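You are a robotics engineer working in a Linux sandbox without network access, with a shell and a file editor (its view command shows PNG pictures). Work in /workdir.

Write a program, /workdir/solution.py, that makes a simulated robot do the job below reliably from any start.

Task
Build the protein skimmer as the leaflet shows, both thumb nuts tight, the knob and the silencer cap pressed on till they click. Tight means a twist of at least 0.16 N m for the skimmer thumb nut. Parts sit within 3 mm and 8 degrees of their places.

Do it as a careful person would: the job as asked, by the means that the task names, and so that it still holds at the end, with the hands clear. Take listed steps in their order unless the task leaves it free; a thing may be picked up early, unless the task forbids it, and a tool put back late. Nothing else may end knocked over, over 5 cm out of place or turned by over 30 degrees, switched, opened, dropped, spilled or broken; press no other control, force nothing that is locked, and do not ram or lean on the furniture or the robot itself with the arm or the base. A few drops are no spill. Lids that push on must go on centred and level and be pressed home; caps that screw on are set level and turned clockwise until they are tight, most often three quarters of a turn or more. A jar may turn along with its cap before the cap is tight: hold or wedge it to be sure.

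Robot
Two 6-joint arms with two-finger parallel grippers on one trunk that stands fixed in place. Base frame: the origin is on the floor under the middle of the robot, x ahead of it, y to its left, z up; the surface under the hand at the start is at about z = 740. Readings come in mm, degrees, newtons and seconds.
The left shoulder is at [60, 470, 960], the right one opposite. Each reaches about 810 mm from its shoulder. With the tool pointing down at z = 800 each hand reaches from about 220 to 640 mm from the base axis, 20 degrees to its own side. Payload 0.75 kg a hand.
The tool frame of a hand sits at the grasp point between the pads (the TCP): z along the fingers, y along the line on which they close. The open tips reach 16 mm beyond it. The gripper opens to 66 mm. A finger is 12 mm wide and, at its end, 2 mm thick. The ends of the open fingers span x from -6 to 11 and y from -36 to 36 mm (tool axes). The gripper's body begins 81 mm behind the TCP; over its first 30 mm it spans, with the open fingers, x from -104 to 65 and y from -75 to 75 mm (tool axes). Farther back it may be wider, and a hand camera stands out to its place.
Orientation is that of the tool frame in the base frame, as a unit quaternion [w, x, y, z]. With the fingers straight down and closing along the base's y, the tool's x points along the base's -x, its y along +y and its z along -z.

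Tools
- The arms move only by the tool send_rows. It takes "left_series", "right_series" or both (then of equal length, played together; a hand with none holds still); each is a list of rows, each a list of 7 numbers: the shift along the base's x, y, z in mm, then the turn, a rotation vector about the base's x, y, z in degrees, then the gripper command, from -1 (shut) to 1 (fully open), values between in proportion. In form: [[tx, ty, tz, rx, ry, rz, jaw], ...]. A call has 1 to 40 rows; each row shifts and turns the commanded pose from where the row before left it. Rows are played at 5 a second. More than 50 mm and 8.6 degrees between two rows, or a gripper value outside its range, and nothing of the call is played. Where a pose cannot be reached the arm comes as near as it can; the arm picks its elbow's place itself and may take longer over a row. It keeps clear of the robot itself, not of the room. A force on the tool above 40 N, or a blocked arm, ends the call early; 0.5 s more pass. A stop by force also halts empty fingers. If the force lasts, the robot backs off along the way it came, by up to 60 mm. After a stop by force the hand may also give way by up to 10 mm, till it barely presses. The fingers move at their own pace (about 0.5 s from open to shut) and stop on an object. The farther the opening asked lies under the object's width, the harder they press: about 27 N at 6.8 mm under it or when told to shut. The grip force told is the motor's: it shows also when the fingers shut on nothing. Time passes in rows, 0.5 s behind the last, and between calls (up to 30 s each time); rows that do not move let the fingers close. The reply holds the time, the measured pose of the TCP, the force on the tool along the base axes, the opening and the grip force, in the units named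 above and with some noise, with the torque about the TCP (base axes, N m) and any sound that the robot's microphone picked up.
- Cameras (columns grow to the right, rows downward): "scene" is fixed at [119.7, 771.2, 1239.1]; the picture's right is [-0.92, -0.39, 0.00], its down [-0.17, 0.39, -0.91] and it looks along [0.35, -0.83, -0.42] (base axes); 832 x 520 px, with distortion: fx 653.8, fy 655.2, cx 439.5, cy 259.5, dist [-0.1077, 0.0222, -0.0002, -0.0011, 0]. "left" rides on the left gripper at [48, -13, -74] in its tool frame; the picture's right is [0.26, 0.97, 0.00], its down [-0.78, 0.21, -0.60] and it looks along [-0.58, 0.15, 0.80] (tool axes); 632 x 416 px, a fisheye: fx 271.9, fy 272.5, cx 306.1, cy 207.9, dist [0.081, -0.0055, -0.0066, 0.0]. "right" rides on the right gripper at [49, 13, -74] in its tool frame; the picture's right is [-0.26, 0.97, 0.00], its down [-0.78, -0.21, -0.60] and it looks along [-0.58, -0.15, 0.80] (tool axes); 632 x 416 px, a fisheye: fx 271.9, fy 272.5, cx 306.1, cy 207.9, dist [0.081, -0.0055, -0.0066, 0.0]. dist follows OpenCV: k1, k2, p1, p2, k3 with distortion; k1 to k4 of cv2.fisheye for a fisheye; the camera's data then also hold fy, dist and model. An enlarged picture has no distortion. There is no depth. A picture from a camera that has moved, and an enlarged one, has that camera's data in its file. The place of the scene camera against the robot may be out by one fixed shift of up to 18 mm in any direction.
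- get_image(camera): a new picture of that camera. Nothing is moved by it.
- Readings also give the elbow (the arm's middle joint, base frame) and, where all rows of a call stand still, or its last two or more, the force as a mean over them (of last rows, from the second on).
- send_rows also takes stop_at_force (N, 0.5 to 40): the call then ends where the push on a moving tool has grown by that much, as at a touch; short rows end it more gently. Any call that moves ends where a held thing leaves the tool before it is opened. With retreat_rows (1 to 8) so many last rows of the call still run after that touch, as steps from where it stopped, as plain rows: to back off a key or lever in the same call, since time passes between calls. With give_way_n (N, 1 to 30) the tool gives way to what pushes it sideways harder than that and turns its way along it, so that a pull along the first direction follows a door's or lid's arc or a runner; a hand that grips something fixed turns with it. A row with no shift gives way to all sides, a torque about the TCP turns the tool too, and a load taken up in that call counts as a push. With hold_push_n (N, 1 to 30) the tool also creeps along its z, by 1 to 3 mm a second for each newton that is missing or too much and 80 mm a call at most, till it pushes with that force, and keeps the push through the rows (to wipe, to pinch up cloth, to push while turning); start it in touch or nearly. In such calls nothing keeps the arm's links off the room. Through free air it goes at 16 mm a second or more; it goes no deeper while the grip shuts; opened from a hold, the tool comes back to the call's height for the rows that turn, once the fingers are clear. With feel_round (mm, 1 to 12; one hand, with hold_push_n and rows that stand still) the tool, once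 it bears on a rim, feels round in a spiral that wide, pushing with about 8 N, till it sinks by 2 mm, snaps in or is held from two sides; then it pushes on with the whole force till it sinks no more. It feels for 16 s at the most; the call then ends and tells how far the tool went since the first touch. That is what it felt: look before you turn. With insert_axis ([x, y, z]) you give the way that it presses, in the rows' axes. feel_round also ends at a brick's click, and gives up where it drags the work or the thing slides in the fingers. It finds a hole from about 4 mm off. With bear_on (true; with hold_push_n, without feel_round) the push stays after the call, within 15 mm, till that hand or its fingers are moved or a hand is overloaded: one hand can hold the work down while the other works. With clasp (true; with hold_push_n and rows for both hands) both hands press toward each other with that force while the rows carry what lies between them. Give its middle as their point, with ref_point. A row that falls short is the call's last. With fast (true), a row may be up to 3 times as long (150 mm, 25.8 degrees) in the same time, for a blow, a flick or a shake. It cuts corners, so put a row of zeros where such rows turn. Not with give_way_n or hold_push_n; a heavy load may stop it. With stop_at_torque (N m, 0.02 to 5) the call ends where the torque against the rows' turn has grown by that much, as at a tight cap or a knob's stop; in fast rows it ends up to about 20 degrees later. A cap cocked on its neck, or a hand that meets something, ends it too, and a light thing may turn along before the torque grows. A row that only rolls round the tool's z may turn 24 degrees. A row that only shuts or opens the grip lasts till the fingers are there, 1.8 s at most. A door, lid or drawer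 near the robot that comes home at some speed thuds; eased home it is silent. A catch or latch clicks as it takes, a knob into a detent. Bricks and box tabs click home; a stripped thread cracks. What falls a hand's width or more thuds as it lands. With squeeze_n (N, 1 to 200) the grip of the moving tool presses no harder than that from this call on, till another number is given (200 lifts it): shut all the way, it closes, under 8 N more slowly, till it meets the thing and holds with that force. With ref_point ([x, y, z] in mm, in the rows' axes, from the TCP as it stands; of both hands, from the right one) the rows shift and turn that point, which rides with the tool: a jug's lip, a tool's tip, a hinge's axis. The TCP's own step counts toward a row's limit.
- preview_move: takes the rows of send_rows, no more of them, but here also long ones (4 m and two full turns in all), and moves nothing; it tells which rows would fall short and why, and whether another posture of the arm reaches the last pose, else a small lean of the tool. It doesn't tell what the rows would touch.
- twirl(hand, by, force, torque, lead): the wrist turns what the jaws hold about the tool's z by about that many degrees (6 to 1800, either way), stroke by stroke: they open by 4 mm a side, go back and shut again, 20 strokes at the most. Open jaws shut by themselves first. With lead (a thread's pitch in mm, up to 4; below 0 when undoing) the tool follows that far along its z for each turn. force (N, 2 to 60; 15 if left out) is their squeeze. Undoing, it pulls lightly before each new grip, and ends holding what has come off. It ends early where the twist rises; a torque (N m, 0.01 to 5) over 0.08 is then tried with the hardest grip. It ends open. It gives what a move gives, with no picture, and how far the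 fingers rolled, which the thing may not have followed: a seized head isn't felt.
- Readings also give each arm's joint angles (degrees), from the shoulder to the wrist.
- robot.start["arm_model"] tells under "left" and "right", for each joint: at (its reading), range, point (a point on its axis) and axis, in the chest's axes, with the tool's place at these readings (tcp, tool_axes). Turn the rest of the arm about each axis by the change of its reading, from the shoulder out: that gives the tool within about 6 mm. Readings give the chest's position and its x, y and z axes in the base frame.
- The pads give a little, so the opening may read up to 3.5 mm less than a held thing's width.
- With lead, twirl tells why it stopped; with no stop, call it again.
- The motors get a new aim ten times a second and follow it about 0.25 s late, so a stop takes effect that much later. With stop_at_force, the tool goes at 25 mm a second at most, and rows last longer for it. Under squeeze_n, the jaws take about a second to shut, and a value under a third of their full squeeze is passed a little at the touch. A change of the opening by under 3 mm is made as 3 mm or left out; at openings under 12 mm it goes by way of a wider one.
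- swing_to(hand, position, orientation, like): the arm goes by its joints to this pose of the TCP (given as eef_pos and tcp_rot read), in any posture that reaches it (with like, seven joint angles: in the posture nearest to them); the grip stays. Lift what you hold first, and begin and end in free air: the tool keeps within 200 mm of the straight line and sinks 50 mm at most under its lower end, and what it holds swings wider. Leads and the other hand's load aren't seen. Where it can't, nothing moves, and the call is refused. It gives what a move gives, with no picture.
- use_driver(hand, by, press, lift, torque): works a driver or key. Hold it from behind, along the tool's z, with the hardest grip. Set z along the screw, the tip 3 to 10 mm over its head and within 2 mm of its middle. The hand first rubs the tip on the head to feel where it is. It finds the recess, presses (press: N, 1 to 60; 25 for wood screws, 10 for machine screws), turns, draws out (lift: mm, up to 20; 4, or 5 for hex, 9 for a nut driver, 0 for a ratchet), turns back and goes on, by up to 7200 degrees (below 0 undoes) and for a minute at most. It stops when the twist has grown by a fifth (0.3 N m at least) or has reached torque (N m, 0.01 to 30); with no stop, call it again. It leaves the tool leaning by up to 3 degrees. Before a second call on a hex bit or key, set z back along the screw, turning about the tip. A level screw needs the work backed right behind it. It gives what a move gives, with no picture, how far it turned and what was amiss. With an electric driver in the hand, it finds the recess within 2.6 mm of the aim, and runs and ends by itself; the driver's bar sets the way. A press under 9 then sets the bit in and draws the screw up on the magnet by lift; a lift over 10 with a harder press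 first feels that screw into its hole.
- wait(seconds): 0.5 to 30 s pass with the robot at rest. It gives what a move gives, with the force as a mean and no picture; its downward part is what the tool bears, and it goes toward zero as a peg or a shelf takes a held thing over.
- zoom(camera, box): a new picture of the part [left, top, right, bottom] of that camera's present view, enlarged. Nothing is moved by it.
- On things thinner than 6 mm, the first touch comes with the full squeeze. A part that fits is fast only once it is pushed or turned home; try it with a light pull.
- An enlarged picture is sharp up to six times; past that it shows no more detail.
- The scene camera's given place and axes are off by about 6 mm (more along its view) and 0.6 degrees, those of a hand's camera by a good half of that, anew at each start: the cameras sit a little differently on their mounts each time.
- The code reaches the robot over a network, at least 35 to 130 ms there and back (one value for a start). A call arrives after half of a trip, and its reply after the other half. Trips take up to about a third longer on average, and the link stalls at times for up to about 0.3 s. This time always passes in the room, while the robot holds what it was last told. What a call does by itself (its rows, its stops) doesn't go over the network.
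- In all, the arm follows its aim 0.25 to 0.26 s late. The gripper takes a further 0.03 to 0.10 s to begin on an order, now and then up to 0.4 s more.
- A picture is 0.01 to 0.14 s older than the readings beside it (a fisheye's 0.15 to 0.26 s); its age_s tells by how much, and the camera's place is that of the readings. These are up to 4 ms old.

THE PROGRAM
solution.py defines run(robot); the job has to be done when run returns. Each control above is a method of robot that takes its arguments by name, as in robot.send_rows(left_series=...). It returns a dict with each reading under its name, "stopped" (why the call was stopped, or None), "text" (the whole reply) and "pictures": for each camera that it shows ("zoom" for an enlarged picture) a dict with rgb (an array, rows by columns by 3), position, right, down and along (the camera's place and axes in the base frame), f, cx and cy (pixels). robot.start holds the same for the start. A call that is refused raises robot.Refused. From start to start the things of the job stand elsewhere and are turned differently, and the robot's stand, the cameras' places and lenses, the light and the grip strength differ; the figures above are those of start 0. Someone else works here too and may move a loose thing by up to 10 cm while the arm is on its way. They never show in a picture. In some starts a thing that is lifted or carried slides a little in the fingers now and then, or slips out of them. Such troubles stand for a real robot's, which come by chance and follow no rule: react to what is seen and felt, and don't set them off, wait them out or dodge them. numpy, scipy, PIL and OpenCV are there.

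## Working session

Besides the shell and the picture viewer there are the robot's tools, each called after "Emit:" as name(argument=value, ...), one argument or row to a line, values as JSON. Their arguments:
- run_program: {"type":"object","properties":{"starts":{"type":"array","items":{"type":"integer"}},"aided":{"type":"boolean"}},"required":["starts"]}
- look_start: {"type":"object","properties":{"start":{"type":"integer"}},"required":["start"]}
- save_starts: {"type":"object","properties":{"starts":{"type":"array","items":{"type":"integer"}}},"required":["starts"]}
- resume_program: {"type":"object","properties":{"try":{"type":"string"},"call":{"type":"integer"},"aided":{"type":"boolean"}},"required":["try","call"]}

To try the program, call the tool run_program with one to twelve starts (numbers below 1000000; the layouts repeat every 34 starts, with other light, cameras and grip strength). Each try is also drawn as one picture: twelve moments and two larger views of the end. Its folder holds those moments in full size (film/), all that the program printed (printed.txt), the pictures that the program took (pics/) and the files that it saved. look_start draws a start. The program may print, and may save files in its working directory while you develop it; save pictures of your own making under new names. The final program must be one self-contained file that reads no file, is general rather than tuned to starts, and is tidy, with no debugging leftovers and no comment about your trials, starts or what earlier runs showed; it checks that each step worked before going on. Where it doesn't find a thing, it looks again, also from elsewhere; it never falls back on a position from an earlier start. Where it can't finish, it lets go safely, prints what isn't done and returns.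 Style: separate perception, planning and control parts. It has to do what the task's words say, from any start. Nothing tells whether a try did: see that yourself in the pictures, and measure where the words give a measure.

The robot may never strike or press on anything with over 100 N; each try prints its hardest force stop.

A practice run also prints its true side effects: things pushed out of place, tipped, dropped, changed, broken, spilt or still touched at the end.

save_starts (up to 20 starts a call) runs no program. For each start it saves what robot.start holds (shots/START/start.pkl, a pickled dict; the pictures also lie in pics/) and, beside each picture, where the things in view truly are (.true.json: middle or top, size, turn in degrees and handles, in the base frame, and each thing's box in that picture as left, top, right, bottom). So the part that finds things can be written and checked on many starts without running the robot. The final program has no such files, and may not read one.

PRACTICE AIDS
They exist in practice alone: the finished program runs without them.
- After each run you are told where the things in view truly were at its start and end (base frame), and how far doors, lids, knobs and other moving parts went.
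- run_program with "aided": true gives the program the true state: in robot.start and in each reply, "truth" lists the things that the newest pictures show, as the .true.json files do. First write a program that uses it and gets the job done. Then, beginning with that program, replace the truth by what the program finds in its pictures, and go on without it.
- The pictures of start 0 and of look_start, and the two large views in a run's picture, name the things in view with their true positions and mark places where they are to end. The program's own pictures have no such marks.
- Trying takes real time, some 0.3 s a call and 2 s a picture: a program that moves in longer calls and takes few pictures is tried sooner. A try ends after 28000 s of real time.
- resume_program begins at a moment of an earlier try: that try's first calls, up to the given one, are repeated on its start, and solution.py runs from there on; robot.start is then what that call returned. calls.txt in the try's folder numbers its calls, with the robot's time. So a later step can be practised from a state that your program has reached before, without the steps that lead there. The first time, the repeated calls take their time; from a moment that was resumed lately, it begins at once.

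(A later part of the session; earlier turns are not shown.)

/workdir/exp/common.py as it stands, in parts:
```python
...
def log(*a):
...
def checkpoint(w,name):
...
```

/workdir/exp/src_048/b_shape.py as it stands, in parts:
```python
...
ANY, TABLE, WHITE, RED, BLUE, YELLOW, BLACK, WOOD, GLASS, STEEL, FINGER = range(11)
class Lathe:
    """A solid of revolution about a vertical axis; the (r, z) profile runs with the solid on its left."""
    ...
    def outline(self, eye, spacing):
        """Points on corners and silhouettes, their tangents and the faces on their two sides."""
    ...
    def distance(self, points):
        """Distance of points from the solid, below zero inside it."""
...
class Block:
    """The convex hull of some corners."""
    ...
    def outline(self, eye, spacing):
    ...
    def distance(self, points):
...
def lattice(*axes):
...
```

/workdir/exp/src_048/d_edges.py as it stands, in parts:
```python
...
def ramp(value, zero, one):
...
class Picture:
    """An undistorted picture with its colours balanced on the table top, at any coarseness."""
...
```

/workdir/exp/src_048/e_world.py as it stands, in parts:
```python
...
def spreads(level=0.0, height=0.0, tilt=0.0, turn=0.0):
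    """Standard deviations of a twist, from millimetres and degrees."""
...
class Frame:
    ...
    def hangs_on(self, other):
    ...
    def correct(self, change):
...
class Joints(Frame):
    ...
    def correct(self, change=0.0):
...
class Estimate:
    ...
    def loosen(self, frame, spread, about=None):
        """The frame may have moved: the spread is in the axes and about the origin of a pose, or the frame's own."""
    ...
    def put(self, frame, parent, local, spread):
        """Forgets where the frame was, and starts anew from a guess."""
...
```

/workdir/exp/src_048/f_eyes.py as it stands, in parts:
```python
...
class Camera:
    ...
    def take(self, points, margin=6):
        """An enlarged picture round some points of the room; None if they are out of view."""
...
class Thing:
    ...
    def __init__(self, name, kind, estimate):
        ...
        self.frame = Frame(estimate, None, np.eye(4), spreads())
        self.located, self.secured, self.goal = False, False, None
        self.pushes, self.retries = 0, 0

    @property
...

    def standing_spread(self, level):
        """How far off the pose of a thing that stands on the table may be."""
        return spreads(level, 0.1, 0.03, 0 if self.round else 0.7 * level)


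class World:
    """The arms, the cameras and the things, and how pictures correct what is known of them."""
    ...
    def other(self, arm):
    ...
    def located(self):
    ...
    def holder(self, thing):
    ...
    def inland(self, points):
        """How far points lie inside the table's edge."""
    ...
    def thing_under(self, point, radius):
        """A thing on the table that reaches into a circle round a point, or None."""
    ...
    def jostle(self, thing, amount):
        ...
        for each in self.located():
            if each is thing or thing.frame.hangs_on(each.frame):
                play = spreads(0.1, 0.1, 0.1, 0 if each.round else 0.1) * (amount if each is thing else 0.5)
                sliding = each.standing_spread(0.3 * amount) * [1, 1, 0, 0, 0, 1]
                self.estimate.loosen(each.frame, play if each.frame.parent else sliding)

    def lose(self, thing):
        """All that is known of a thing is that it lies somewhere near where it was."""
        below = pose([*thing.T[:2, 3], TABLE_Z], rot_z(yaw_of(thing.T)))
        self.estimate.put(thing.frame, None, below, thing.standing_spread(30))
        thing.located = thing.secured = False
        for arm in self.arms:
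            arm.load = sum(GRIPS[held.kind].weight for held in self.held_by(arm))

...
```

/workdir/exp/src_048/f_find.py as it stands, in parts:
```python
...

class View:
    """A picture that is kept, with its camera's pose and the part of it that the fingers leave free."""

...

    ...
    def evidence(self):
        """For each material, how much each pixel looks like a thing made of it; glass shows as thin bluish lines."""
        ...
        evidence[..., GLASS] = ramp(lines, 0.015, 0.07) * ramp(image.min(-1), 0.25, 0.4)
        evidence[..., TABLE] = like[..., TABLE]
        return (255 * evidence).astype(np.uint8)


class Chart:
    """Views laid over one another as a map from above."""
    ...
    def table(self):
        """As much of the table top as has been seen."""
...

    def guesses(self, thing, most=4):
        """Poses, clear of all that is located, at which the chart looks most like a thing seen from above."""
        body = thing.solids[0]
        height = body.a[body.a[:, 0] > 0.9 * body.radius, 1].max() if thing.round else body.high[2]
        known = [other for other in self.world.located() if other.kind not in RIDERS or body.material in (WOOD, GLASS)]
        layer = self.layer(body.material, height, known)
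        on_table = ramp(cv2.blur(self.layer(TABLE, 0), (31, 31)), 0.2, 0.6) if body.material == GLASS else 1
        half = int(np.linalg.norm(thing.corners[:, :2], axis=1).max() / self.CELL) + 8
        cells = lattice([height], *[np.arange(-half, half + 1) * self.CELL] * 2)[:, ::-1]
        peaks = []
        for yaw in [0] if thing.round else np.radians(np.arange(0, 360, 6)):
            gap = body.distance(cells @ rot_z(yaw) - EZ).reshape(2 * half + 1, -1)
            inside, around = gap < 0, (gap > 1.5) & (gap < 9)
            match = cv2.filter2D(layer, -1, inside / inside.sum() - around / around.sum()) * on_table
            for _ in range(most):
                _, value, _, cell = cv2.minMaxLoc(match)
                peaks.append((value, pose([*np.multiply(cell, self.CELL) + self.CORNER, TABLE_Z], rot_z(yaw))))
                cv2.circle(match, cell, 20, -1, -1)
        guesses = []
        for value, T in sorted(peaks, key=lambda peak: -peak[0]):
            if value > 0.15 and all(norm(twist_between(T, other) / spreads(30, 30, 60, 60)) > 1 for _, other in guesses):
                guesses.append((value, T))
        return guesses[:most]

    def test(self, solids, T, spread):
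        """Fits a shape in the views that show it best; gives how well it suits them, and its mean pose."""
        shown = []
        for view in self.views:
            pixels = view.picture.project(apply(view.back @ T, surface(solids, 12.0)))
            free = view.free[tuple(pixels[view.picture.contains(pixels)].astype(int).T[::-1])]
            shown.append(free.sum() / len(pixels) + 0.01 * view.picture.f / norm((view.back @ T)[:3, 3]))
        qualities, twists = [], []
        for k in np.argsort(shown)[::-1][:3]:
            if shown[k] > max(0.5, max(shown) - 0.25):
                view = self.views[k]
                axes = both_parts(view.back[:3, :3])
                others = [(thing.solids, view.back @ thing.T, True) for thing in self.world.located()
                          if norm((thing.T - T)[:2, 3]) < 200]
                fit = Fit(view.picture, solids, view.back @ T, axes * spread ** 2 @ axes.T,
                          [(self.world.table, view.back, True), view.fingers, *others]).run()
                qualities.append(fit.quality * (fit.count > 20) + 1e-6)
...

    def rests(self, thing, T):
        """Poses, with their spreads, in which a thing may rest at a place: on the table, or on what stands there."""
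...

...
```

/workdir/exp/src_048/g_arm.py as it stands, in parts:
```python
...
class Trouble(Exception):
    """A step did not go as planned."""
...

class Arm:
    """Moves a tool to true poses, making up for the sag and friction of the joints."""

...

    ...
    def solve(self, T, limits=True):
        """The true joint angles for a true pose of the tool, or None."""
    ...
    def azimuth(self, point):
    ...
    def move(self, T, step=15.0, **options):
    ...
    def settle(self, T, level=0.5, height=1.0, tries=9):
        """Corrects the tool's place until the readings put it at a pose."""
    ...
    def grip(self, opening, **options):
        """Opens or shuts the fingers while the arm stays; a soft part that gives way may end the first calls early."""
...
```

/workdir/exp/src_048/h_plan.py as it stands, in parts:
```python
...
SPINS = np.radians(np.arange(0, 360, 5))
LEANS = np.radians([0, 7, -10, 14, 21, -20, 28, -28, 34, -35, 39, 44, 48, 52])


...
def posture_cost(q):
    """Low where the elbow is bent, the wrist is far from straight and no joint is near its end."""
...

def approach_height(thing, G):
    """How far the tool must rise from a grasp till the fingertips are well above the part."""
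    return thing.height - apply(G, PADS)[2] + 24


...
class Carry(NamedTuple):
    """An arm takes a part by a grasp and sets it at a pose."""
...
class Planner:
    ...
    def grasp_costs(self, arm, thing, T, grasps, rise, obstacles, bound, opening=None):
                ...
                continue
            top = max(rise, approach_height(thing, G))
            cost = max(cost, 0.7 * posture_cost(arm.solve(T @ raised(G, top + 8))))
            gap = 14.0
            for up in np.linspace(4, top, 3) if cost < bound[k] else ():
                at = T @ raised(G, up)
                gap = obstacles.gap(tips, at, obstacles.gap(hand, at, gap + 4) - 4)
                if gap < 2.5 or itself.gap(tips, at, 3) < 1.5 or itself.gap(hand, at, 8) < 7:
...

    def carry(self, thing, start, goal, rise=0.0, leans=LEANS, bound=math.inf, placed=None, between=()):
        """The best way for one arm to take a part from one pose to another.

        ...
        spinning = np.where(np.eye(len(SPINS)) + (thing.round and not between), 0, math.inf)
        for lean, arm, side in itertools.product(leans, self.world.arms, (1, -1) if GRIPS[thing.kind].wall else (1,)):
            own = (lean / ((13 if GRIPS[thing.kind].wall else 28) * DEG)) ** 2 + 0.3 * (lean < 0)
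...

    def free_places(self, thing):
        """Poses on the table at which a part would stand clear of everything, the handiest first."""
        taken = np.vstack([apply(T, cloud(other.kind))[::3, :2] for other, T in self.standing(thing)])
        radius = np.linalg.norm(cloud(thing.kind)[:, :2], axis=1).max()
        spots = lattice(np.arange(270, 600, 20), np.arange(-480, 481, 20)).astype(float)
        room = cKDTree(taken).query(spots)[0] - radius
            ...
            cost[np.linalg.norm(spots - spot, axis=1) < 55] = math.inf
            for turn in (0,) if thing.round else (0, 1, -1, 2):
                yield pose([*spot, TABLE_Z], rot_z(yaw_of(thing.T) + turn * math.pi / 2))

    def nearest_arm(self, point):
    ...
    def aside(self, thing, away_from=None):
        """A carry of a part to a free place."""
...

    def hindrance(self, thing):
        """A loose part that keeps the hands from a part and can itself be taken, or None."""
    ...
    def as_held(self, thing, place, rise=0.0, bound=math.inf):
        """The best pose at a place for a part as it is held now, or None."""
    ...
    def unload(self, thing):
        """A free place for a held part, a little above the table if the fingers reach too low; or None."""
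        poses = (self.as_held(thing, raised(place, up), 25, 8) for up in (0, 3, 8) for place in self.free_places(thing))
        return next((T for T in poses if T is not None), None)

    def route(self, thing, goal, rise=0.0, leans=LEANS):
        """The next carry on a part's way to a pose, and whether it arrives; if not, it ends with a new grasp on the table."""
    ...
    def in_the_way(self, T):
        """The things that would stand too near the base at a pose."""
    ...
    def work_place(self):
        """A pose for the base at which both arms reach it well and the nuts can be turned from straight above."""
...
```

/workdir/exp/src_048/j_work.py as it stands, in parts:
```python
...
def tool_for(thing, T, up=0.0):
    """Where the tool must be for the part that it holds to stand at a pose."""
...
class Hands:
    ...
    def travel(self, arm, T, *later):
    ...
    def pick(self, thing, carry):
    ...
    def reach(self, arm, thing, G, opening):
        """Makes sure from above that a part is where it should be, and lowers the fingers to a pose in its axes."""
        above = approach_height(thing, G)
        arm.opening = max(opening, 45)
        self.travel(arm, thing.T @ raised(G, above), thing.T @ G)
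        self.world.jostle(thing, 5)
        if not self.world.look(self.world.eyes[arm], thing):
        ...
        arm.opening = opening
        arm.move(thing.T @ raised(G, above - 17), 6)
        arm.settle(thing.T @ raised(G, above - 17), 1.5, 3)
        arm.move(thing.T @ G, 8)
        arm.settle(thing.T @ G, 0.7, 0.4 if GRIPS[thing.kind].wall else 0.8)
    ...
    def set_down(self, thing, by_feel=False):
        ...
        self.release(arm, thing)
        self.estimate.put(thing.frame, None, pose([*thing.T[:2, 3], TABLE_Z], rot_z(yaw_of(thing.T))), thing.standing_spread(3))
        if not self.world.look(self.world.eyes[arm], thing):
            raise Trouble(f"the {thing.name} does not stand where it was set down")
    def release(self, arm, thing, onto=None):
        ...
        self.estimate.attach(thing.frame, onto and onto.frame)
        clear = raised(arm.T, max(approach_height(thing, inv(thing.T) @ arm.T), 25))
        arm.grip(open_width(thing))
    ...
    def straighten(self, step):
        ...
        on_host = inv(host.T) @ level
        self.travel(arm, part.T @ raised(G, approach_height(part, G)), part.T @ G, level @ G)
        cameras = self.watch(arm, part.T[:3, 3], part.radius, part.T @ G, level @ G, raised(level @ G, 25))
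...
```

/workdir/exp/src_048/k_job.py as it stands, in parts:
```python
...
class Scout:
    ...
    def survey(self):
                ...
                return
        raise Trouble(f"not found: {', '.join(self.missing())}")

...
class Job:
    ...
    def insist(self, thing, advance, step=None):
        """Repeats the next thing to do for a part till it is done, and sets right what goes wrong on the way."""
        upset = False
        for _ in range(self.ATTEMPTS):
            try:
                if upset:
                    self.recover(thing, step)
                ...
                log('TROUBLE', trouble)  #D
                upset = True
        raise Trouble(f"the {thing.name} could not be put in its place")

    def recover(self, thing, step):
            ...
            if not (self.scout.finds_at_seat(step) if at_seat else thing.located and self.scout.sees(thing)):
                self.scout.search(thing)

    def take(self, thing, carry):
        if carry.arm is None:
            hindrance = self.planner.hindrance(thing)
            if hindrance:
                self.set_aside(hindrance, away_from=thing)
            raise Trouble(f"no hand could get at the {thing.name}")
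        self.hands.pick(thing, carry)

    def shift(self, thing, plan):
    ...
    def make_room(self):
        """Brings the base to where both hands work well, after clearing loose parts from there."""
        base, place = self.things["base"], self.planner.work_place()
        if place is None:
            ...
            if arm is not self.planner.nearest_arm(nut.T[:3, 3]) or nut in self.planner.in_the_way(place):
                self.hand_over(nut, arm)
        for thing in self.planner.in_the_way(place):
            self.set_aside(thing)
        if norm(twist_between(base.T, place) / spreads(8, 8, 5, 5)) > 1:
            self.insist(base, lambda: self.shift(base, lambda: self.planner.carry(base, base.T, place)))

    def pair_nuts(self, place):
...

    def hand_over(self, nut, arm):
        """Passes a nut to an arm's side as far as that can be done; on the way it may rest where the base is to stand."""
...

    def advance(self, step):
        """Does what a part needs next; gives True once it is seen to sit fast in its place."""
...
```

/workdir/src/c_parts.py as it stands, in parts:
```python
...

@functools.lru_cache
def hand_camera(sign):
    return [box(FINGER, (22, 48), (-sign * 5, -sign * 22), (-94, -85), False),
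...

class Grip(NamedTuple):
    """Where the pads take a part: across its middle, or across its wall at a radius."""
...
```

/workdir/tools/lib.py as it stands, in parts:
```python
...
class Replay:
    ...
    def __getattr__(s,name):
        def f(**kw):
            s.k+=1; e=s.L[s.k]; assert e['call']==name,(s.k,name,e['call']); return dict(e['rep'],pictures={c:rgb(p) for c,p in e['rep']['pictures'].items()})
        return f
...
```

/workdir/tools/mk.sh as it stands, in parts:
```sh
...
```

```bash
cd /workdir && python3 - <<'E'
import sys,re; sys.path.insert(0,'tools')
from ed import sub
s=open('src/c_parts.py').read()
a=s.index('@functools.lru_cache\ndef fallen_poses'); b=s.index('class Grip(NamedTuple)')
s=s[:a]+'''FALLEN_TILTS = {"pump": (90,), "body tube": (90,), "neck tube": (90,), "air pipe": (90,), "outlet pipe": (90,), "foam": (90,),
                "thumb nut": (90, 180), "knob": (90, 180), "silencer": (64, 180), "silencer cap": (90, 180),
                "collection cup": (90, 180), "cup lid": (144, 180)}


def resting(kind, tilt, spot=(0, 0), yaw=0.0):
    """The pose of a part that rests on the table, tilted by some degrees toward a yaw."""
    R = rot_z(yaw) @ rot_y(tilt * DEG)
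    return pose([*spot, TABLE_Z - (cloud(kind) @ R[2]).min() * (tilt > 0)], R)


'''+s[b:]
open('src/c_parts.py','w').write(s)

sub('src/f_eyes.py',
'''        self.located, self.secured, self.goal = False, False, None
''','''        self.located, self.secured, self.goal = False, False, None
        self.tilts = (0,)
''',
'''    def standing_spread(self, level):
        """How far off the pose of a thing that stands on the table may be."""
        return spreads(level, 0.1, 0.03, 0 if self.round else 0.7 * level)
''','''    def standing_spread(self, level, T=None):
        """How far off the pose of a thing that rests on the table may be."""
        like_all_round = self.round and abs((self.T if T is None else T)[2, 2]) > 0.99
        return spreads(level, 0.1, 0.03, 0 if like_all_round else 0.7 * level)
''',
'''                self.estimate.loosen(each.frame, play if each.frame.parent else sliding)
''','''                self.estimate.loosen(each.frame, play if each.frame.parent else sliding, pose(each.T[:3, 3]))
''',
'''        """All that is known of a thing is that it lies somewhere near where it was."""
        below = pose([*thing.T[:2, 3], TABLE_Z], rot_z(yaw_of(thing.T)))
        self.estimate.put(thing.frame, None, below, thing.standing_spread(30))
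        thing.located = thing.secured = False
''','''        """All that is known of a thing is that it lies somewhere near where it was, and may have fallen over."""
        below = resting(thing.kind, 0, thing.T[:2, 3], yaw_of(thing.T))
        self.estimate.put(thing.frame, None, below, thing.standing_spread(30, below))
        thing.located = thing.secured = False
        thing.tilts = (0, *FALLEN_TILTS.get(thing.kind, ()))
''')

s=open('src/f_find.py').read()
a=s.index('    def guesses(self'); b=s.index('    def test(self')
s=s[:a]+'''    def guesses(self, thing, most=4):
        """Poses, clear of all that is located, at which the chart looks most like a standing thing seen from above."""
        body = thing.solids[0]
        height = body.a[body.a[:, 0] > 0.9 * body.radius, 1].max() if thing.round else body.high[2]
        known = [other for other in self.world.located() if other.kind not in RIDERS or body.material in (WOOD, GLASS)]
        on_table = ramp(cv2.blur(self.layer(TABLE, 0), (31, 31)), 0.2, 0.6) if body.material == GLASS else 1
        cells = self.cells(np.linalg.norm(thing.corners[:, :2], axis=1).max()) + (height - 1) * EZ
        footprints = ((resting(thing.kind, 0, yaw=yaw), body.distance(cells @ rot_z(yaw)))
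                      for yaw in ([0] if thing.round else YAWS))
        return self.matches(self.layer(body.material, height, known), footprints, on_table, 60)[:most]

    def fallen_guesses(self, thing, tilt):
        """Poses at which a fallen part would best account for a patch that is neither table nor a known thing."""
        rest = resting(thing.kind, tilt)
        points = apply(rest, cloud(thing.kind))
        shadow = Block(ANY, [(x, y, z) for x, y in cv2.approxPolyDP(cv2.convexHull(np.float32(points[:, :2])), 0.5, True)[:, 0]
                             for z in (-50, 50)])
        cells, yaws = self.cells(np.linalg.norm(points[:, :2], axis=1).max()), YAWS if tilt < 180 else [0]
        footprints = ((resting(thing.kind, tilt, yaw=yaw), shadow.distance(cells @ rot_z(yaw))) for yaw in yaws)
        layer = self.layer(ANY, points[:, 2].mean() - TABLE_Z, self.world.located())
        guesses = self.matches(layer, footprints, 1, 27)[:12]
        return [(match, T) for match, T in guesses if match > 0.75 * guesses[0][0]]

    def cells(self, radius):
        """The middles of the cells of a square that reaches well round a circle."""
        half = int(radius / self.CELL) + 8
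        return lattice([0], *[np.arange(-half, half + 1) * self.CELL] * 2)[:, ::-1]

    def matches(self, layer, footprints, weight, least_turn):
        """Distinct poses at which footprints stand out in a layer, the best first.

        A footprint is a pose over the chart's origin, and each cell's distance from the outline."""
        peaks, distinct = [], []
        for T, gap in footprints:
            gap = gap.reshape(math.isqrt(len(gap)), -1)
            inside, around = gap < 0, (gap > 1.5) & (gap < 9)
            match = cv2.filter2D(layer, -1, inside / inside.sum() - around / around.sum()) * weight
            for _ in range(4):
                _, value, _, cell = cv2.minMaxLoc(match)
                peaks.append((value, shifted(T, [*np.multiply(cell, self.CELL) + self.CORNER, 0])))
                cv2.circle(match, cell, 20, -1, -1)
        apart = spreads(30, 30, least_turn, least_turn)
        for value, T in sorted(peaks, key=lambda peak: -peak[0]):
            if value > 0.15 and all(norm(twist_between(T, other) / apart) > 1 for _, other in distinct):
                distinct.append((value, T))
        return distinct

'''+s[b:]
a=s.index('    def rests(self'); 
s=s[:a]+'''    def rests(self, thing):
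        """Poses in which a thing may rest, on the table or on what stands there, each with its spread and its credit."""
        for tilt in thing.tilts:
            for match, T in self.fallen_guesses(thing, tilt) if tilt else self.guesses(thing):
                if self.world.inland(T[None, :3, 3])[0] > -15:
                    yield T, thing.standing_spread(3, T) * ([1.3, 1.3, 1, 1, 1, 3.5] if tilt else 1), 0.3 * match - 0.1 * (tilt > 0)
                if thing.round and not (tilt or thing.glassy) and self.world.thing_under(T[:3, 3], thing.radius - 3):
                    for height in (8, 16):
                        yield raised(T, height), spreads(3, 2.5, 50 / thing.height, 0), 0.3 * match

    def find(self, thing):
        """Locates a thing that rests on the table or on another thing, if the views show it."""
        riders = {self.world.things[name]: at for name, at in RIDERS.get(thing.kind, {}).items()}
        solids = thing.solids + [Lathe(solid.material, solid.a + [0, at[2]], at) for rider, at in riders.items()
                                 for solid in rider.solids]
        best, estimate = 0.47 if thing.glassy else 0.62, self.world.estimate
        found = None
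        for T, spread, credit in self.rests(thing):
            quality, T = self.test(solids, T, np.maximum(spread, spreads(2.5, 1, 0.2, 0)))
            log('  guess', thing.name, '%.2f/%.2f' % (quality, credit / 0.3), T[:3, 3], '%.0f' % (yaw_of(T) / DEG), 'tilt %.0f to %.0f' % (tilt_of(T) / DEG, math.atan2(T[1, 2], T[0, 2]) / DEG))  #D
            if quality + credit > best:
                best, found = quality + credit, (T, spread)
        if found:
            estimate.put(thing.frame, None, *found)
            thing.located = True
            for rider, at in riders.items():
                estimate.put(rider.frame, thing.frame, pose(at), spreads(1.5, 0.2, 0.5, 0))
                rider.located = True
'''
s=s.replace('''class View:''','''YAWS = np.radians(np.arange(0, 360, 6))


class View:''')
s=s.replace('''        evidence[..., TABLE] = like[..., TABLE]
''','''        evidence[..., TABLE], evidence[..., ANY] = like[..., TABLE], 1 - like[..., TABLE]
''')
open('src/f_find.py','w').write(s)
E
sed -n 1,9p src/b_shape.py; sed -n 85,118p src/b_shape.py
```

```text
# ======================================================================
# Shapes: solids that can be ray-cast and outlined
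# ======================================================================

ANY, TABLE, WHITE, RED, BLUE, YELLOW, BLACK, WOOD, GLASS, STEEL, FINGER = range(11)


class Block:
    """The convex hull of some corners."""

    def __init__(self, material, corners, outlined=True):
        self.material, self.outlined = material, outlined
        self.corners = corners = np.array(corners, float)
        self.low, self.high = corners.min(0), corners.max(0)
        planes = {}
        for plane in ConvexHull(corners).equations:
            planes.setdefault(tuple(np.flatnonzero(np.abs(corners @ plane[:3] + plane[3]) < 0.03)), plane)
        members = sorted(planes)
        self.planes = np.array([planes[m] for m in members])
        self.edges = [(*corners[sorted(set(a) & set(b))], i, j) for (i, a), (j, b)
                      in itertools.combinations(enumerate(members), 2) if len(set(a) & set(b)) == 2]

    def cast(self, eye, rays):
        rate = rays @ self.planes[:, :3].T + 1e-15
        t = -(self.planes[:, :3] @ eye + self.planes[:, 3]) / rate
        entering = np.where(rate < 0, t, -np.inf)
        enter, leave = entering.max(1), np.where(rate > 0, t, np.inf).min(1)
        return np.where((enter < leave) & (enter > 0), enter, np.inf), entering.argmax(1)

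    def outline(self, eye, spacing):
        return [(*dotted(a, b, spacing), i, j) for a, b, i, j in self.edges]

    def distance(self, points):
        return (points @ self.planes[:, :3].T + self.planes[:, 3]).max(1)

    def surface(self, spacing):
        """Points on the top and the sides of the box round the block."""
        points = lattice(*(np.linspace(a, b, int((b - a) / spacing) + 2) for a, b in zip(self.low, self.high)))
        return points[(points == self.high).any(1) | (points == self.low)[:, :2].any(1)]
```

```bash
cd /workdir && python3 - <<'E'
import sys,re; sys.path.insert(0,'tools')
from ed import sub
sub('src/f_eyes.py',
'''            if each is thing or thing.frame.hangs_on(each.frame):
                play = spreads(0.1, 0.1, 0.1, 0 if each.round else 0.1) * (amount if each is thing else 0.5)
                sliding = each.standing_spread(0.3 * amount) * [1, 1, 0, 0, 0, 1]
                self.estimate.loosen(each.frame, play if each.frame.parent else sliding, pose(each.T[:3, 3]))
''','''            if each is not thing and not thing.frame.hangs_on(each.frame):
                continue
            if each.frame.parent:
                play = spreads(0.1, 0.1, 0.1, 0 if each.round else 0.1)
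                self.estimate.loosen(each.frame, play * (amount if each is thing else 0.5))
            else:
                self.estimate.loosen(each.frame, each.standing_spread(0.3 * amount) * [1, 1, 0, 0, 0, 1], pose(each.T[:3, 3]))
''')
sub('src/h_plan.py',
'''39, 44, 48, 52])
''','''39, 44, 48, 52, 55])
TURNING_LEANS = np.radians([0, -7, 7, -14, 14, -21, 21])
''',
'''def approach_height(thing, G):
    """How far the tool must rise from a grasp till the fingertips are well above the part."""
    return thing.height - apply(G, PADS)[2] + 24
''','''def way_up(T):
    """The way by which a hand leaves a part at a pose, in the part's axes: along its axis, unless it has fallen over."""
    return T[2, :3] if toppled(T) else EZ


def over_grasp(T, G, by):
    """The tool's pose some way up from a grasp of a part at a pose."""
    return T @ shifted(G, by * way_up(T))


def approach_height(thing, T, G):
    """How far the tool must rise from a grasp till the fingertips are well above the part."""
    return ((cloud(thing.kind) - apply(G, PADS)) @ way_up(T)).max() + 24


def leans_between(start, goal):
    """The leans to try against a part's axis; a fallen part is taken so that the hand leans alike before and after."""
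    if not toppled(start):
        return LEANS
    return np.outer((tilt_of(start) + tilt_of(goal)) / 2 + TURNING_LEANS, (1, -1)).ravel()
''',
'''            top = max(rise, approach_height(thing, G))
            cost = max(cost, 0.7 * posture_cost(arm.solve(T @ raised(G, top + 8))))
''','''            top = max(rise, approach_height(thing, T, G))
            cost = max(cost, 0.7 * posture_cost(arm.solve(over_grasp(T, G, top + 8))))
''',
'''                at = T @ raised(G, up)
''','''                at = over_grasp(T, G, up)
''',
'''    def carry(self, thing, start, goal, rise=0.0, leans=LEANS, bound=math.inf, placed=None, between=()):''',
'''    def carry(self, thing, start, goal, rise=0.0, leans=None, bound=math.inf, placed=None, between=()):''',
'''        for lean, arm, side in itertools.product(leans, self.world.arms,''',
'''        leans = leans_between(start, goal) if leans is None else leans
        for lean, arm, side in itertools.product(leans, self.world.arms,''',
'''    def free_places(self, thing):
        """Poses on the table at which a part would stand clear of everything, the handiest first."""
''','''    def free_places(self, thing, tilt=0):
        """Poses on the table at which a part would rest clear of everything, the handiest first."""
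''',
'''        radius = np.linalg.norm(cloud(thing.kind)[:, :2], axis=1).max()
''','''        radius = np.linalg.norm(apply(resting(thing.kind, tilt), cloud(thing.kind))[:, :2], axis=1).max()
''',
'''            for turn in (0,) if thing.round else (0, 1, -1, 2):
                yield pose([*spot, TABLE_Z], rot_z(yaw_of(thing.T) + turn * math.pi / 2))
''','''            yaw = self.nearest_arm([*spot, TABLE_Z]).azimuth(spot) + math.pi if tilt else yaw_of(thing.T)
            for turn in (0,) if thing.round and not tilt else (0, 1, -1, 2):
                yield resting(thing.kind, tilt, spot, yaw + turn * math.pi / 2)
''',
'''    def hindrance(self, thing):''','''    def righting(self, thing):
        """A carry that stands a fallen part up, or else lays it with its foot away from an arm so that the next one can."""
        for tilt in (0, FALLEN_TILTS[thing.kind][0])[tilt_of(thing.T) > 120 * DEG:]:
            carries = (self.carry(thing, thing.T, place) for place in itertools.islice(self.free_places(thing, tilt), 12))
            carry = min(carries, key=lambda carry: carry.cost, default=Carry())
            if carry.arm:
                break
        return carry

    def hindrance(self, thing):''',
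'''    def route(self, thing, goal, rise=0.0, leans=LEANS):''','''    def route(self, thing, goal, rise=0.0, leans=None):''')
sub('src/j_work.py',
'''        above = approach_height(thing, G)
        arm.opening = max(opening, 45)
        self.travel(arm, thing.T @ raised(G, above), thing.T @ G)
''','''        above = approach_height(thing, thing.T, G)
        arm.opening = max(opening, 45)
        self.travel(arm, over_grasp(thing.T, G, above), thing.T @ G)
''',
'''        arm.move(thing.T @ raised(G, above - 17), 6)
        arm.settle(thing.T @ raised(G, above - 17), 1.5, 3)
''','''        arm.move(over_grasp(thing.T, G, above - 17), 6)
        arm.settle(over_grasp(thing.T, G, above - 17), 1.5, 3)
''',
'''        self.estimate.put(thing.frame, None, pose([*thing.T[:2, 3], TABLE_Z], rot_z(yaw_of(thing.T))), thing.standing_spread(3))
''','''        rest = goal if toppled(goal) else resting(thing.kind, 0, thing.T[:2, 3], yaw_of(thing.T))
        self.estimate.put(thing.frame, None, rest, thing.standing_spread(3, rest))
''',
'''max(approach_height(thing, inv(thing.T) @ arm.T), 25))''','''max(approach_height(thing, thing.T, inv(thing.T) @ arm.T), 25))''',
'''self.travel(arm, part.T @ raised(G, approach_height(part, G)), part.T @ G, level @ G)''',
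'''self.travel(arm, over_grasp(part.T, G, approach_height(part, part.T, G)), part.T @ G, level @ G)''')
E
grep -n 'approach_height\|LEANS\|standing_spread\|yaw_of' src/*.py | grep -v '^src/a_' | cut -c1-170
```

```text
src/f_eyes.py:69:    def standing_spread(self, level, T=None):
src/f_eyes.py:126:                self.estimate.loosen(each.frame, each.standing_spread(0.3 * amount) * [1, 1, 0, 0, 0, 1], pose(each.T[:3, 3]))
src/f_eyes.py:130:        below = resting(thing.kind, 0, thing.T[:2, 3], yaw_of(thing.T))
src/f_eyes.py:131:        self.estimate.put(thing.frame, None, below, thing.standing_spread(30, below))
src/f_find.py:144:                    yield T, thing.standing_spread(3, T) * ([1.3, 1.3, 1, 1, 1, 3.5] if tilt else 1), 0.3 * match - 0.1 * (tilt > 0)
src/f_find.py:158:            log('  guess', thing.name, '%.2f/%.2f' % (quality, credit / 0.3), T[:3, 3], '%.0f' % (yaw_of(T) / DEG), 'tilt %.0f to %.0f' % (tilt_of(T) / 
src/h_plan.py:8:LEANS = np.radians([0, 7, -10, 14, 21, -20, 28, -28, 34, -35, 39, 44, 48, 52, 55])
src/h_plan.py:9:TURNING_LEANS = np.radians([0, -7, 7, -14, 14, -21, 21])
src/h_plan.py:93:def approach_height(thing, T, G):
src/h_plan.py:101:        return LEANS
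src/h_plan.py:102:    return np.outer((tilt_of(start) + tilt_of(goal)) / 2 + TURNING_LEANS, (1, -1)).ravel()
src/h_plan.py:174:            top = max(rise, approach_height(thing, T, G))
src/h_plan.py:227:        for lean, arm in itertools.product(LEANS[:8], self.world.arms):
src/h_plan.py:259:            yaw = self.nearest_arm([*spot, TABLE_Z]).azimuth(spot) + math.pi if tilt else yaw_of(thing.T)
src/j_work.py:15:    turn = 0 if part.round else abs(wrap(yaw_of(part.T) - yaw_of(goal)))
src/j_work.py:57:        self.spin = self.part.round * (yaw_of(self.part.goal) - yaw_of(self.host.T))
src/j_work.py:218:        above = approach_height(thing, thing.T, G)
src/j_work.py:253:        rest = goal if toppled(goal) else resting(thing.kind, 0, thing.T[:2, 3], yaw_of(thing.T))
src/j_work.py:254:        self.estimate.put(thing.frame, None, rest, thing.standing_spread(3, rest))
src/j_work.py:264:        clear = raised(arm.T, max(approach_height(thing, thing.T, inv(thing.T) @ arm.T), 25))
src/j_work.py:298:        seat = pose(step.seat, rot_z(yaw_of(part.T) - yaw_of(host.T)))
src/j_work.py:324:        self.travel(arm, over_grasp(part.T, G, approach_height(part, part.T, G)), part.T @ G, level @ G)
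src/j_work.py:364:        seat = pose(step.seat, rot_z(yaw_of(part.T) - yaw_of(host.T)))
src/j_work.py:415:            log('  nut', nut.frame.local[:3, 3], base.T[:2, 3], '%.1f' % (yaw_of(base.T) / DEG), np.array(idle))  #D
src/k_job.py:83:            self.estimate.put(base.frame, None, T, base.standing_spread(15))
src/k_job.py:87:            self.estimate.put(base.frame, None, T, base.standing_spread(60))
src/k_job.py:265:        log('place', place[:2, 3], '%.0f' % (yaw_of(place) / DEG), 'from', base.T[:2, 3], '%.0f' % (yaw_of(base.T) / DEG))  #D
src/k_job.py:345:            carry, arrives = self.planner.route(part, host.T @ goal, rise, [0] if step.finish == "screw" else LEANS)
```

```bash
cd /workdir && python3 - <<'E'
import sys,re; sys.path.insert(0,'tools')
from ed import sub
sub('src/c_parts.py','''                "collection cup": (90, 180), "cup lid": (144, 180)}''','''                "collection cup": (90, 180)}''')
s=open('src/h_plan.py').read()
a=s.index('    def righting(self'); b=s.index('    def hindrance(self')
s=s[:a]+'''    def righting(self, thing):
        """A carry that stands a fallen part up, or else lays it on its side in such a way that the next one can."""
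        best = self.aside(thing)
        for place in () if best.arm else itertools.islice(self.free_places(thing, 90), 24):
            later = self.carry(thing, place, resting(thing.kind, 0, place[:2, 3]), bound=best.cost).cost
            carry = self.carry(thing, thing.T, place, bound=best.cost - later) if later < best.cost else Carry()
            best = carry._replace(cost=carry.cost + later) if carry.arm else best
        return best

'''+s[b:]
open('src/h_plan.py','w').write(s)
sub('src/h_plan.py',
'''    return ((cloud(thing.kind) - apply(G, PADS)) @ way_up(T)).max() + 24
''','''    return (cloud(thing.kind) @ way_up(T)).max() - apply(G, PADS) @ way_up(T) + 24
''',
'''        poses = (self.as_held(thing, raised(place, up), 25, 8) for up in (0, 3, 8) for place in self.free_places(thing))
''','''        poses = (self.as_held(thing, raised(place, up), 25, 8) for tilt in (0, *FALLEN_TILTS.get(thing.kind, ()))
                 for up in (0, 3, 8) for place in self.free_places(thing, tilt))
''')
sub('src/j_work.py','''        rest = goal if toppled(goal) else resting(thing.kind, 0, thing.T[:2, 3], yaw_of(thing.T))
''','''        tilt, yaw = round(tilt_of(goal) / DEG), math.atan2(thing.T[1, 2], thing.T[0, 2])
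        rest = resting(thing.kind, tilt, thing.T[:2, 3], yaw if 0 < tilt < 180 else yaw_of(thing.T))
''')
sub('src/g_arm.py','''class Arm:
''','''class Lost(Trouble):
    """A thing shows nowhere on the table."""


class Arm:
''')
sub('src/k_job.py',
'''raise Trouble(f"not found: {', '.join(self.missing())}")''','''raise Lost(f"not found: {', '.join(self.missing())}")''',
'''        upset = False
        for _ in range(self.ATTEMPTS):
            try:
''','''        upset, attempts = False, 0
        while attempts < self.ATTEMPTS:
            attempts += 1
            try:
''',
'''                upset = True
''','''                upset, attempts = True, attempts + 5 * isinstance(trouble, Lost)
''',
'''                self.scout.search(thing)

''','''                self.scout.search(thing)
            self.stand_up(thing)

    def stand_up(self, thing):
        """Puts a part that has fallen over back on its foot, if it can stand by itself."""
        for _ in range(3):
            if thing.steady and thing.kind in FALLEN_TILTS and toppled(thing.T):
                self.shift(thing, lambda: self.planner.righting(thing))

''',
'''[0] if step.finish == "screw" else LEANS)''','''[0] if step.finish == "screw" else None)''')
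E
cat > /tmp/seal.py <<'E'
import sys; sys.path.insert(0,'/workdir/tools')
from dry import *
for k in map(int,sys.argv[1:]):
    w=world(k,'p'); J=Job(w); P=J.planner.work_place(); neck=apply(P,(0,-10,0))
    print(k,neck[:2].round(),[round(norm((neck-a.origin)[:2])) for a in w.arms],w.things['small seal'].T[:2,3].round(),flush=True)
E
(python3 /tmp/seal.py $(seq 0 15) > /tmp/s1 &  python3 /tmp/seal.py $(seq 16 31) > /tmp/s2; wait; cat /tmp/s1 /tmp/s2)
```

```text
0 [310. -60.] [586, 480] [376.  98.]
1 [330.  -0.] [542, 542] [337. 153.]
2 [310.   0.] [532, 532] [331. 233.]
3 [300.  -0.] [528, 528] [289. 204.]
4 [330.  -0.] [542, 542] [316. 262.]
5 [325.   0.] [540, 540] [419. 199.]
6 [310.   0.] [532, 532] [350. 224.]
7 [325.   0.] [540, 540] [326. 207.]
8 [330.  -0.] [542, 542] [381. 260.]
9 [325. -80.] [611, 472] [325.  71.]
10 [325. -20.] [557, 522] [332. 132.]
11 [325. -40.] [575, 505] [347. 106.]
12 [356.   5.] [551, 560] [309. 274.]
13 [325.  20.] [522, 557] [412. 226.]
14 [356.  -5.] [560, 551] [346. 203.]
15 [350. -50.] [595, 510] [339.  62.]
16 [325.   0.] [540, 540] [342. 209.]
17 [365. -50.] [603, 519] [330.  60.]
18 [325.   0.] [540, 540] [350. 178.]
19 [325.   0.] [540, 540] [344. 217.]
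20 [325.  40.] [505, 575] [347. 247.]
21 [310. -40.] [568, 497] [309. 110.]
22 [330.  -0.] [542, 542] [326. 149.]
23 [325. -40.] [575, 505] [340. 109.]
24 [370.   0.] [563, 563] [386. 145.]
25 [330.  -0.] [542, 542] [308. 202.]
26 [375.  -0.] [566, 566] [361. 140.]
27 [ 370. -100.] [649, 483] [384.  61.]
28 [325.  20.] [522, 557] [329. 184.]
29 [325.  20.] [522, 557] [337. 238.]
30 [325.  20.] [522, 557] [350. 202.]
31 [370.   0.] [563, 563] [476. 156.]
```

```bash
cd /workdir && for f in runs/03[5-9]*/dbg.txt runs/04[0-8]*/dbg.txt; do awk -v f=$(basename $(dirname $f)) '/CHECKPOINT 0/{on=1} /CHECKPOINT 1 /{if(on) done=1; on=0} on&&/ pick large/{l=l" "$6"/"$8; if($8>9||$8<-9) big=1} on&&/landed/{n++} on&&/TROUBLE/{t++} on&&/straighten/{s++} on&&/PUSHED/{p++} END{if(big) print f,l,"pecks",n+0,"tr",t+0,"str",s+0,"push",p+0,done?"ok":"--"}' $f; done
```

```text
035_start51  left/10 pecks 1 tr 0 str 0 push 2 ok
045_start27  left/34 pecks 1 tr 0 str 1 push 1 ok
047_start95  left/28 pecks 0 tr 0 str 1 push 1 ok
048_start129  left/28 pecks 1 tr 0 str 0 push 1 ok
```

```bash
cd /workdir && python3 - <<'E'
import sys,re; sys.path.insert(0,'tools')
from ed import sub
sub('src/k_job.py',
'''                self.hand_over(nut, arm)
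        for thing in self.planner.in_the_way(place):
''','''                self.hand_over(nut, arm)
        ring, neck = self.things["small seal"], apply(place, LEAFLET[0].seat)
        if norm((neck - self.planner.nearest_arm(ring.T[:3, 3]).origin)[:2]) > UPRIGHT_REACH:
            self.hand_over(ring, self.planner.nearest_arm(neck))
        for thing in self.planner.in_the_way(place):
''')
s=open('src/k_job.py').read()
a=s.index('    def hand_over(self'); b=s.index('    def advance(self')
s=s[:a]+s[a:b].replace('nut','part')+s[b:]
s=s.replace('''        """Brings the base to where both hands work well, after clearing loose parts from there."""
''','''        """Brings the base to where both hands work well.

        Loose parts are first cleared from there, and those that need an upright hand go to the arm that will fit them."""
''')
open('src/k_job.py','w').write(s)
sub('src/h_plan.py','''TURNING_LEANS = np.radians([0, -7, 7, -14, 14, -21, 21])
''','''TURNING_LEANS = np.radians([0, -7, 7, -14, 14, -21, 21])
UPRIGHT_REACH = 590
''')
E
(V=1 python3 tools/dry.py 0 9 15 > /tmp/s1 &  V=1 python3 tools/dry.py 17 27 25 > /tmp/s2; wait; cat /tmp/s1 /tmp/s2)
```

```text
0 p ok 24s place [320. -60.] -90 bubb:R0/0.0 base:R0/0.2 larg:L0/2.0 pump:L7/0.7 bubb:R0/0.1 body:L14/0.3 cone:L14/0.3 firs:L14/0.5 firs:L0/0.1 seco:R0/0.1 air :R21/0.7 outl:R21/0.7 sile:R7/0.1 knob:R21/1.1 foam:R7/0.9 cap:L34/2.0 neck:R0/0.0 smal:L14/5.4 coll:R0/0.0 cup :R0/0.0
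9 p ok 24s place [335. -80.] -90 firs:L7/0.1 firs:R0/0.0 seco:R0/0.0 smal:R0/1.5 base:R28/1.6 larg:L7/2.7 pump:L7/0.7 bubb:L7/0.9 body:L14/0.4 cone:L21/0.6 firs:R0/0.1 seco:R0/0.1 air :R14/0.3 outl:R14/0.5 sile:R0/0.0 knob:L34/2.0 foam:R0/0.7 cap:R0/0.4 neck:R0/0.0 smal:R0/1.9 coll:R0/0.0 cup :R0/0.0
15 p ok 21s place [350. -60.] 180 neck:L14/0.3 smal:R0/1.5 base:R0/0.1 larg:L0/2.1 pump:L7/1.1 bubb:L7/0.8 body:L14/0.3 cone:L14/0.4 firs:R21/0.7 firs:R0/0.1 seco:R28/1.6 seco:R0/0.1 air :R7/0.1 outl:R0/0.0 sile:R0/0.0 knob:L34/1.7 foam:R7/1.0 cap:R0/0.3 neck:L21/0.7 smal:R0/1.9 coll:R7/0.1 cup :R0/0.2
17 p ok 20s place [365. -60.] 180 cap:R0/0.0 seco:R0/0.0 smal:R0/1.4 base:R0/0.8 larg:L0/2.1 pump:R39/3.6 bubb:L7/1.0 body:L14/0.4 cone:L14/0.6 firs:R0/0.7 seco:R34/2.2 seco:L0/1.0 air :R7/0.1 outl:R0/0.0 sile:R0/0.0 knob:R21/1.0 foam:R0/0.6 cap:R0/0.3 neck:R7/0.1 smal:R0/1.9 coll:R7/0.1 cup :R7/0.1
27 p ok 28s place [ 380. -100.] -90 pump:R0/0.0 firs:R0/0.0 smal:R7/2.7 base:R0/0.0 larg:L28/9.5 pump:R7/0.2 bubb:R-35/3.0 body:L28/1.1 cone:L39/3.3 firs:R0/0.1 seco:R0/0.1 air :R14/0.4 outl:R21/0.6 sile:R7/0.1 knob:R0/0.2 foam:L28/2.8 cap:R34/2.0 neck:R0/0.0 smal:R0/1.9 coll:R0/0.0 cup :R0/0.0
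25 p ok 27s place [320.   0.] 90 cap:R0/0.0 base:L28/1.5 larg:L0/2.1 pump:L7/0.2 bubb:L0/0.1 body:L0/0.0 cone:L0/0.1 firs:R52/8.7 firs:R0/0.1 seco:L28/1.5 seco:L0/0.1 air :R14/0.4 outl:R21/0.6 sile:R0/0.0 knob:R7/0.2 foam:L28/2.7 cap:R0/0.3 neck:R28/1.0 smal:L0/3.3 coll:R14/0.3 cup :R14/0.5 (7)
```

```bash
cd /workdir && sed -i 's/UPRIGHT_REACH = 590/UPRIGHT_REACH = 580/' src/h_plan.py && cat > exp/fall.py <<'E'
def lay(J,t,tilt,rng):
    P=J.planner; best=Carry()
    for place in itertools.islice(P.free_places(t,tilt),0,40,4):
        yaw=rng.uniform(0,6.28); goal=resting(t.kind,tilt,place[:2,3],yaw)
        c=P.carry(t,t.T,goal,leans=np.outer((tilt_of(t.T)+tilt_of(goal))/2+TURNING_LEANS,(1,-1)).ravel())
        if c.arm: best=c; break
    if best.arm is None: log('CANNOT LAY',t.name,tilt); return
    J.hands.pick(t,best); J.hands.set_down(t); log('LAID',t.name,t.T[:3,3],'tilt %.0f to %.0f'%(tilt_of(t.T)/DEG,math.atan2(t.T[1,2],t.T[0,2])/DEG))
def drop(J,t,rng):
    c=J.planner.aside(t); J.hands.pick(t,c); a=c.arm
    v=rng.normal(size=2); G=nudged(raised(c.goal,70),np.array([0,0,0,*unit(v)*35*DEG,0]))
    J.hands.travel(a,tool_for(t,G)); a.grip(66); log('DROPPED',t.name,t.T[:3,3]); a.robot.wait(seconds=2)
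def main(r):
    k=int(os.getcwd().split('start')[-1]); rng=np.random.default_rng(k)
    w=World(r); J=Job(w)
    J.scout.calibrate(); J.scout.survey(); checkpoint(w,'surveyed')
    jobs=[('collection cup',90),('pump',90),('first nut',180),('body tube',90),('knob',180),('neck tube',90),('silencer',90),('collection cup',180),('foam',90),('silencer cap',90),('second nut',90),('silencer',180),('silencer cap',180),('knob',90),
          ('collection cup',0),('pump',0),('body tube',0),('neck tube',0),('first nut',0),('silencer',0),('foam',0)]
    for i in range(5):
        name,tilt=jobs[(k+i*8)%len(jobs)]; t=w.things[name]; log('JOB',name,tilt)
        try:
            if tilt==0: drop(J,t,rng)
            else:
                lay(J,t,90,rng)
                if tilt==180 and toppled(t.T): lay(J,t,180,rng)
        except Trouble as e: log('LAY TROUBLE',e)
        if not w.holder(t) or tilt==0: w.lose(t)
        checkpoint(w,'lost '+name); first=[1]
        def adv():
            if first: first.pop(); raise Trouble('test')
            if w.holder(t): J.hands.set_down(t)
            if toppled(t.T): raise Trouble('still toppled')
            return True
        J.ATTEMPTS=6
        try: J.insist(t,adv); log('UP',name,t.T[:3,3],'tilt %.0f'%(tilt_of(t.T)/DEG))
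        except Trouble as e:
            log('GAVE UP',e); J.park(); t.located=True
            if w.holder(t) is None and not toppled(t.T): w.estimate.put(t.frame,None,pose([900,0,0]),spreads())
    J.park()
E
sh tools/mk.sh exp/fall.py; cat > /tmp/a.py <<'E'
import sys; sys.path.insert(0,'/workdir/tools')
from rp import *
import lib
run='048_start127'; w,J=resume(run,1073)
for a in w.arms: a.joints.correct()
L={e['n']:e for e in load(run)}; views=[]
for n in (1097,1100,1103):
    for a in w.arms: a.take([L[k]['rep'] for k in range(n) if k in L and L[k]['call']!='zoom'][-1])
    cam=[c for c in w.eyes.values() if c.name==L[n]['kw']['camera']][0]
    views.append(View(cam,Picture(rgb(L[n]['rep']['pictures']['zoom']),cam.table)))
t=w.things['collection cup']
for k in (1,2,3):
    w.lose(t); t0=time.time(); Chart(w,views[:k]).find(t); print(k,t.located,t.T[:3,3],t.T[:3,2],time.time()-t0)
J.planner.reserved=[(w.things['base'],w.things['base'].T)]
t0=time.time(); c=J.planner.righting(t); print(c.cost,c.arm and c.arm.side,c.goal,(t.T@c.grasp)[:3,2],time.time()-t0)
E
python3 /tmp/a.py 2>&1 | cut -c1-120 | tail -62
```

```text
1073 0|   guess collection cup 0.26/0.28 [706.19 -60.73 740.  ] 0 tilt 0 to 0
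1073 0|   guess collection cup 0.23/0.28 [ 493.95 -275.    740.  ] 0 tilt 0 to 0
1073 0|   guess collection cup 0.28/0.20 [708.76 -16.12 740.  ] 0 tilt 0 to 0
1073 0|   guess collection cup 0.29/0.17 [ 721.39 -100.93  740.  ] 0 tilt 0 to 0
1073 0|   guess collection cup 0.29/0.44 [ 512.87 -305.57  769.05] 126 tilt 90 to 126
1073 0|   guess collection cup 0.56/0.44 [ 475.15 -254.52  769.05] -54 tilt 90 to -54
1073 0|   guess collection cup 0.25/0.44 [ 512.58 -261.29  769.05] -147 tilt 90 to -147
1073 0|   guess collection cup 0.24/0.43 [ 464.74 -287.78  769.05] 20 tilt 90 to 20
1073 0|   guess collection cup 0.26/0.32 [ 512.94 -302.32  769.05] 130 tilt 90 to 130
1073 0|   guess collection cup 0.29/0.32 [ 732.71 -105.52  769.05] -179 tilt 90 to -179
1073 0|   guess collection cup 0.40/0.32 [694.07 -67.58 769.05] -93 tilt 90 to -93
1073 0|   guess collection cup 0.24/0.31 [ 515.76 -246.61  769.05] -110 tilt 90 to -110
1073 0|   guess collection cup 0.42/0.31 [ 695.39 -121.45  769.05] 98 tilt 90 to 98
1073 0|   guess collection cup 0.29/0.31 [ 665.   -102.95  769.05] -6 tilt 90 to -6
1073 0|   guess collection cup 0.56/0.28 [ 474.99 -254.53  769.05] -54 tilt 90 to -54
1073 0|   guess collection cup 0.25/0.28 [ 493.76 -243.66  769.05] -65 tilt 90 to -65
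1073 0|   guess collection cup 0.21/0.31 [ 479.01 -270.17  799.7 ] 180 tilt 180 to 0
1 True [ 475.15 -254.52  769.05] [ 0.59 -0.81  0.  ] 2.842078447341919
1073 0|   guess collection cup 0.22/0.35 [ 494.34 -272.32  740.  ] 0 tilt 0 to 0
1073 0|   guess collection cup 0.26/0.28 [706.19 -60.73 740.  ] 0 tilt 0 to 0
1073 0|   guess collection cup 0.28/0.20 [708.76 -16.12 740.  ] 0 tilt 0 to 0
1073 0|   guess collection cup 0.29/0.17 [ 721.39 -100.93  740.  ] 0 tilt 0 to 0
1073 0|   guess collection cup 0.26/0.38 [ 510.01 -304.81  769.05] 125 tilt 90 to 125
1073 0|   guess collection cup 0.57/0.37 [ 474.86 -254.76  769.05] -54 tilt 90 to -54
1073 0|   guess collection cup 0.23/0.37 [ 465.24 -286.5   769.05] 22 tilt 90 to 22
1073 0|   guess collection cup 0.23/0.37 [ 514.16 -259.7   769.05] -141 tilt 90 to -141
1073 0|   guess collection cup 0.21/0.32 [ 505.2  -277.45  769.05] 140 tilt 90 to 140
1073 0|   guess collection cup 0.20/0.31 [ 502.18 -243.43  769.05] -122 tilt 90 to -122
1073 0|   guess collection cup 0.29/0.30 [ 732.71 -105.52  769.05] -179 tilt 90 to -179
1073 0|   guess collection cup 0.40/0.30 [694.07 -67.58 769.05] -93 tilt 90 to -93
1073 0|   guess collection cup 0.21/0.30 [ 461.76 -276.74  769.05] -2 tilt 90 to -2
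1073 0|   guess collection cup 0.19/0.29 [ 487.59 -302.77  769.05] 102 tilt 90 to 102
1073 0|   guess collection cup 0.40/0.29 [ 476.53 -253.61  769.05] -56 tilt 90 to -56
1073 0|   guess collection cup 0.22/0.29 [ 473.23 -285.43  769.05] 41 tilt 90 to 41
1073 0|   guess collection cup 0.20/0.30 [ 484.47 -267.34  799.7 ] 180 tilt 180 to 0
2 True [ 474.86 -254.76  769.05] [ 0.59 -0.81  0.  ] 3.833266019821167
1073 0|   guess collection cup 0.21/0.33 [ 496.51 -270.71  740.  ] 0 tilt 0 to 0
1073 0|   guess collection cup 0.26/0.28 [706.19 -60.73 740.  ] 0 tilt 0 to 0
1073 0|   guess collection cup 0.28/0.20 [708.76 -16.12 740.  ] 0 tilt 0 to 0
1073 0|   guess collection cup 0.29/0.17 [ 721.39 -100.93  740.  ] 0 tilt 0 to 0
1073 0|   guess collection cup 0.53/0.36 [ 475.08 -254.56  769.05] -54 tilt 90 to -54
1073 0|   guess collection cup 0.27/0.36 [ 510.11 -303.71  769.05] 125 tilt 90 to 125
1073 0|   guess collection cup 0.22/0.35 [ 467.21 -286.88  769.05] 26 tilt 90 to 26
1073 0|   guess collection cup 0.22/0.35 [ 513.22 -259.84  769.05] -145 tilt 90 to -145
1073 0|   guess collection cup 0.29/0.30 [ 732.71 -105.52  769.05] -179 tilt 90 to -179
1073 0|   guess collection cup 0.40/0.30 [694.07 -67.58 769.05] -93 tilt 90 to -93
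1073 0|   guess collection cup 0.24/0.29 [ 510.69 -300.32  769.05] 129 tilt 90 to 129
1073 0|   guess collection cup 0.42/0.29 [ 695.39 -121.45  769.05] 98 tilt 90 to 98
1073 0|   guess collection cup 0.29/0.29 [ 665.   -102.95  769.05] -6 tilt 90 to -6
1073 0|   guess collection cup 0.20/0.28 [ 511.99 -248.54  769.05] -119 tilt 90 to -119
1073 0|   guess collection cup 0.20/0.26 [ 457.02 -277.37  769.05] -0 tilt 90 to -0
1073 0|   guess collection cup 0.53/0.26 [ 474.93 -254.54  769.05] -54 tilt 90 to -54
1073 0|   guess collection cup 0.18/0.25 [ 485.75 -268.25  799.7 ] 180 tilt 180 to 0
1073 0|   guess collection cup 0.09/0.12 [ 246.39 -320.44  799.7 ] 180 tilt 180 to 0
3 True [ 475.08 -254.56  769.05] [ 0.59 -0.81  0.  ] 5.259817361831665
2.159642762739256 right [[  -0.75    0.66    0.    430.  ]
 [  -0.66   -0.75    0.   -200.  ]
 [   0.      0.      1.    740.  ]
 [   0.      0.      0.      1.  ]] [-0.54  0.67 -0.51] 0.4442174434661865
```

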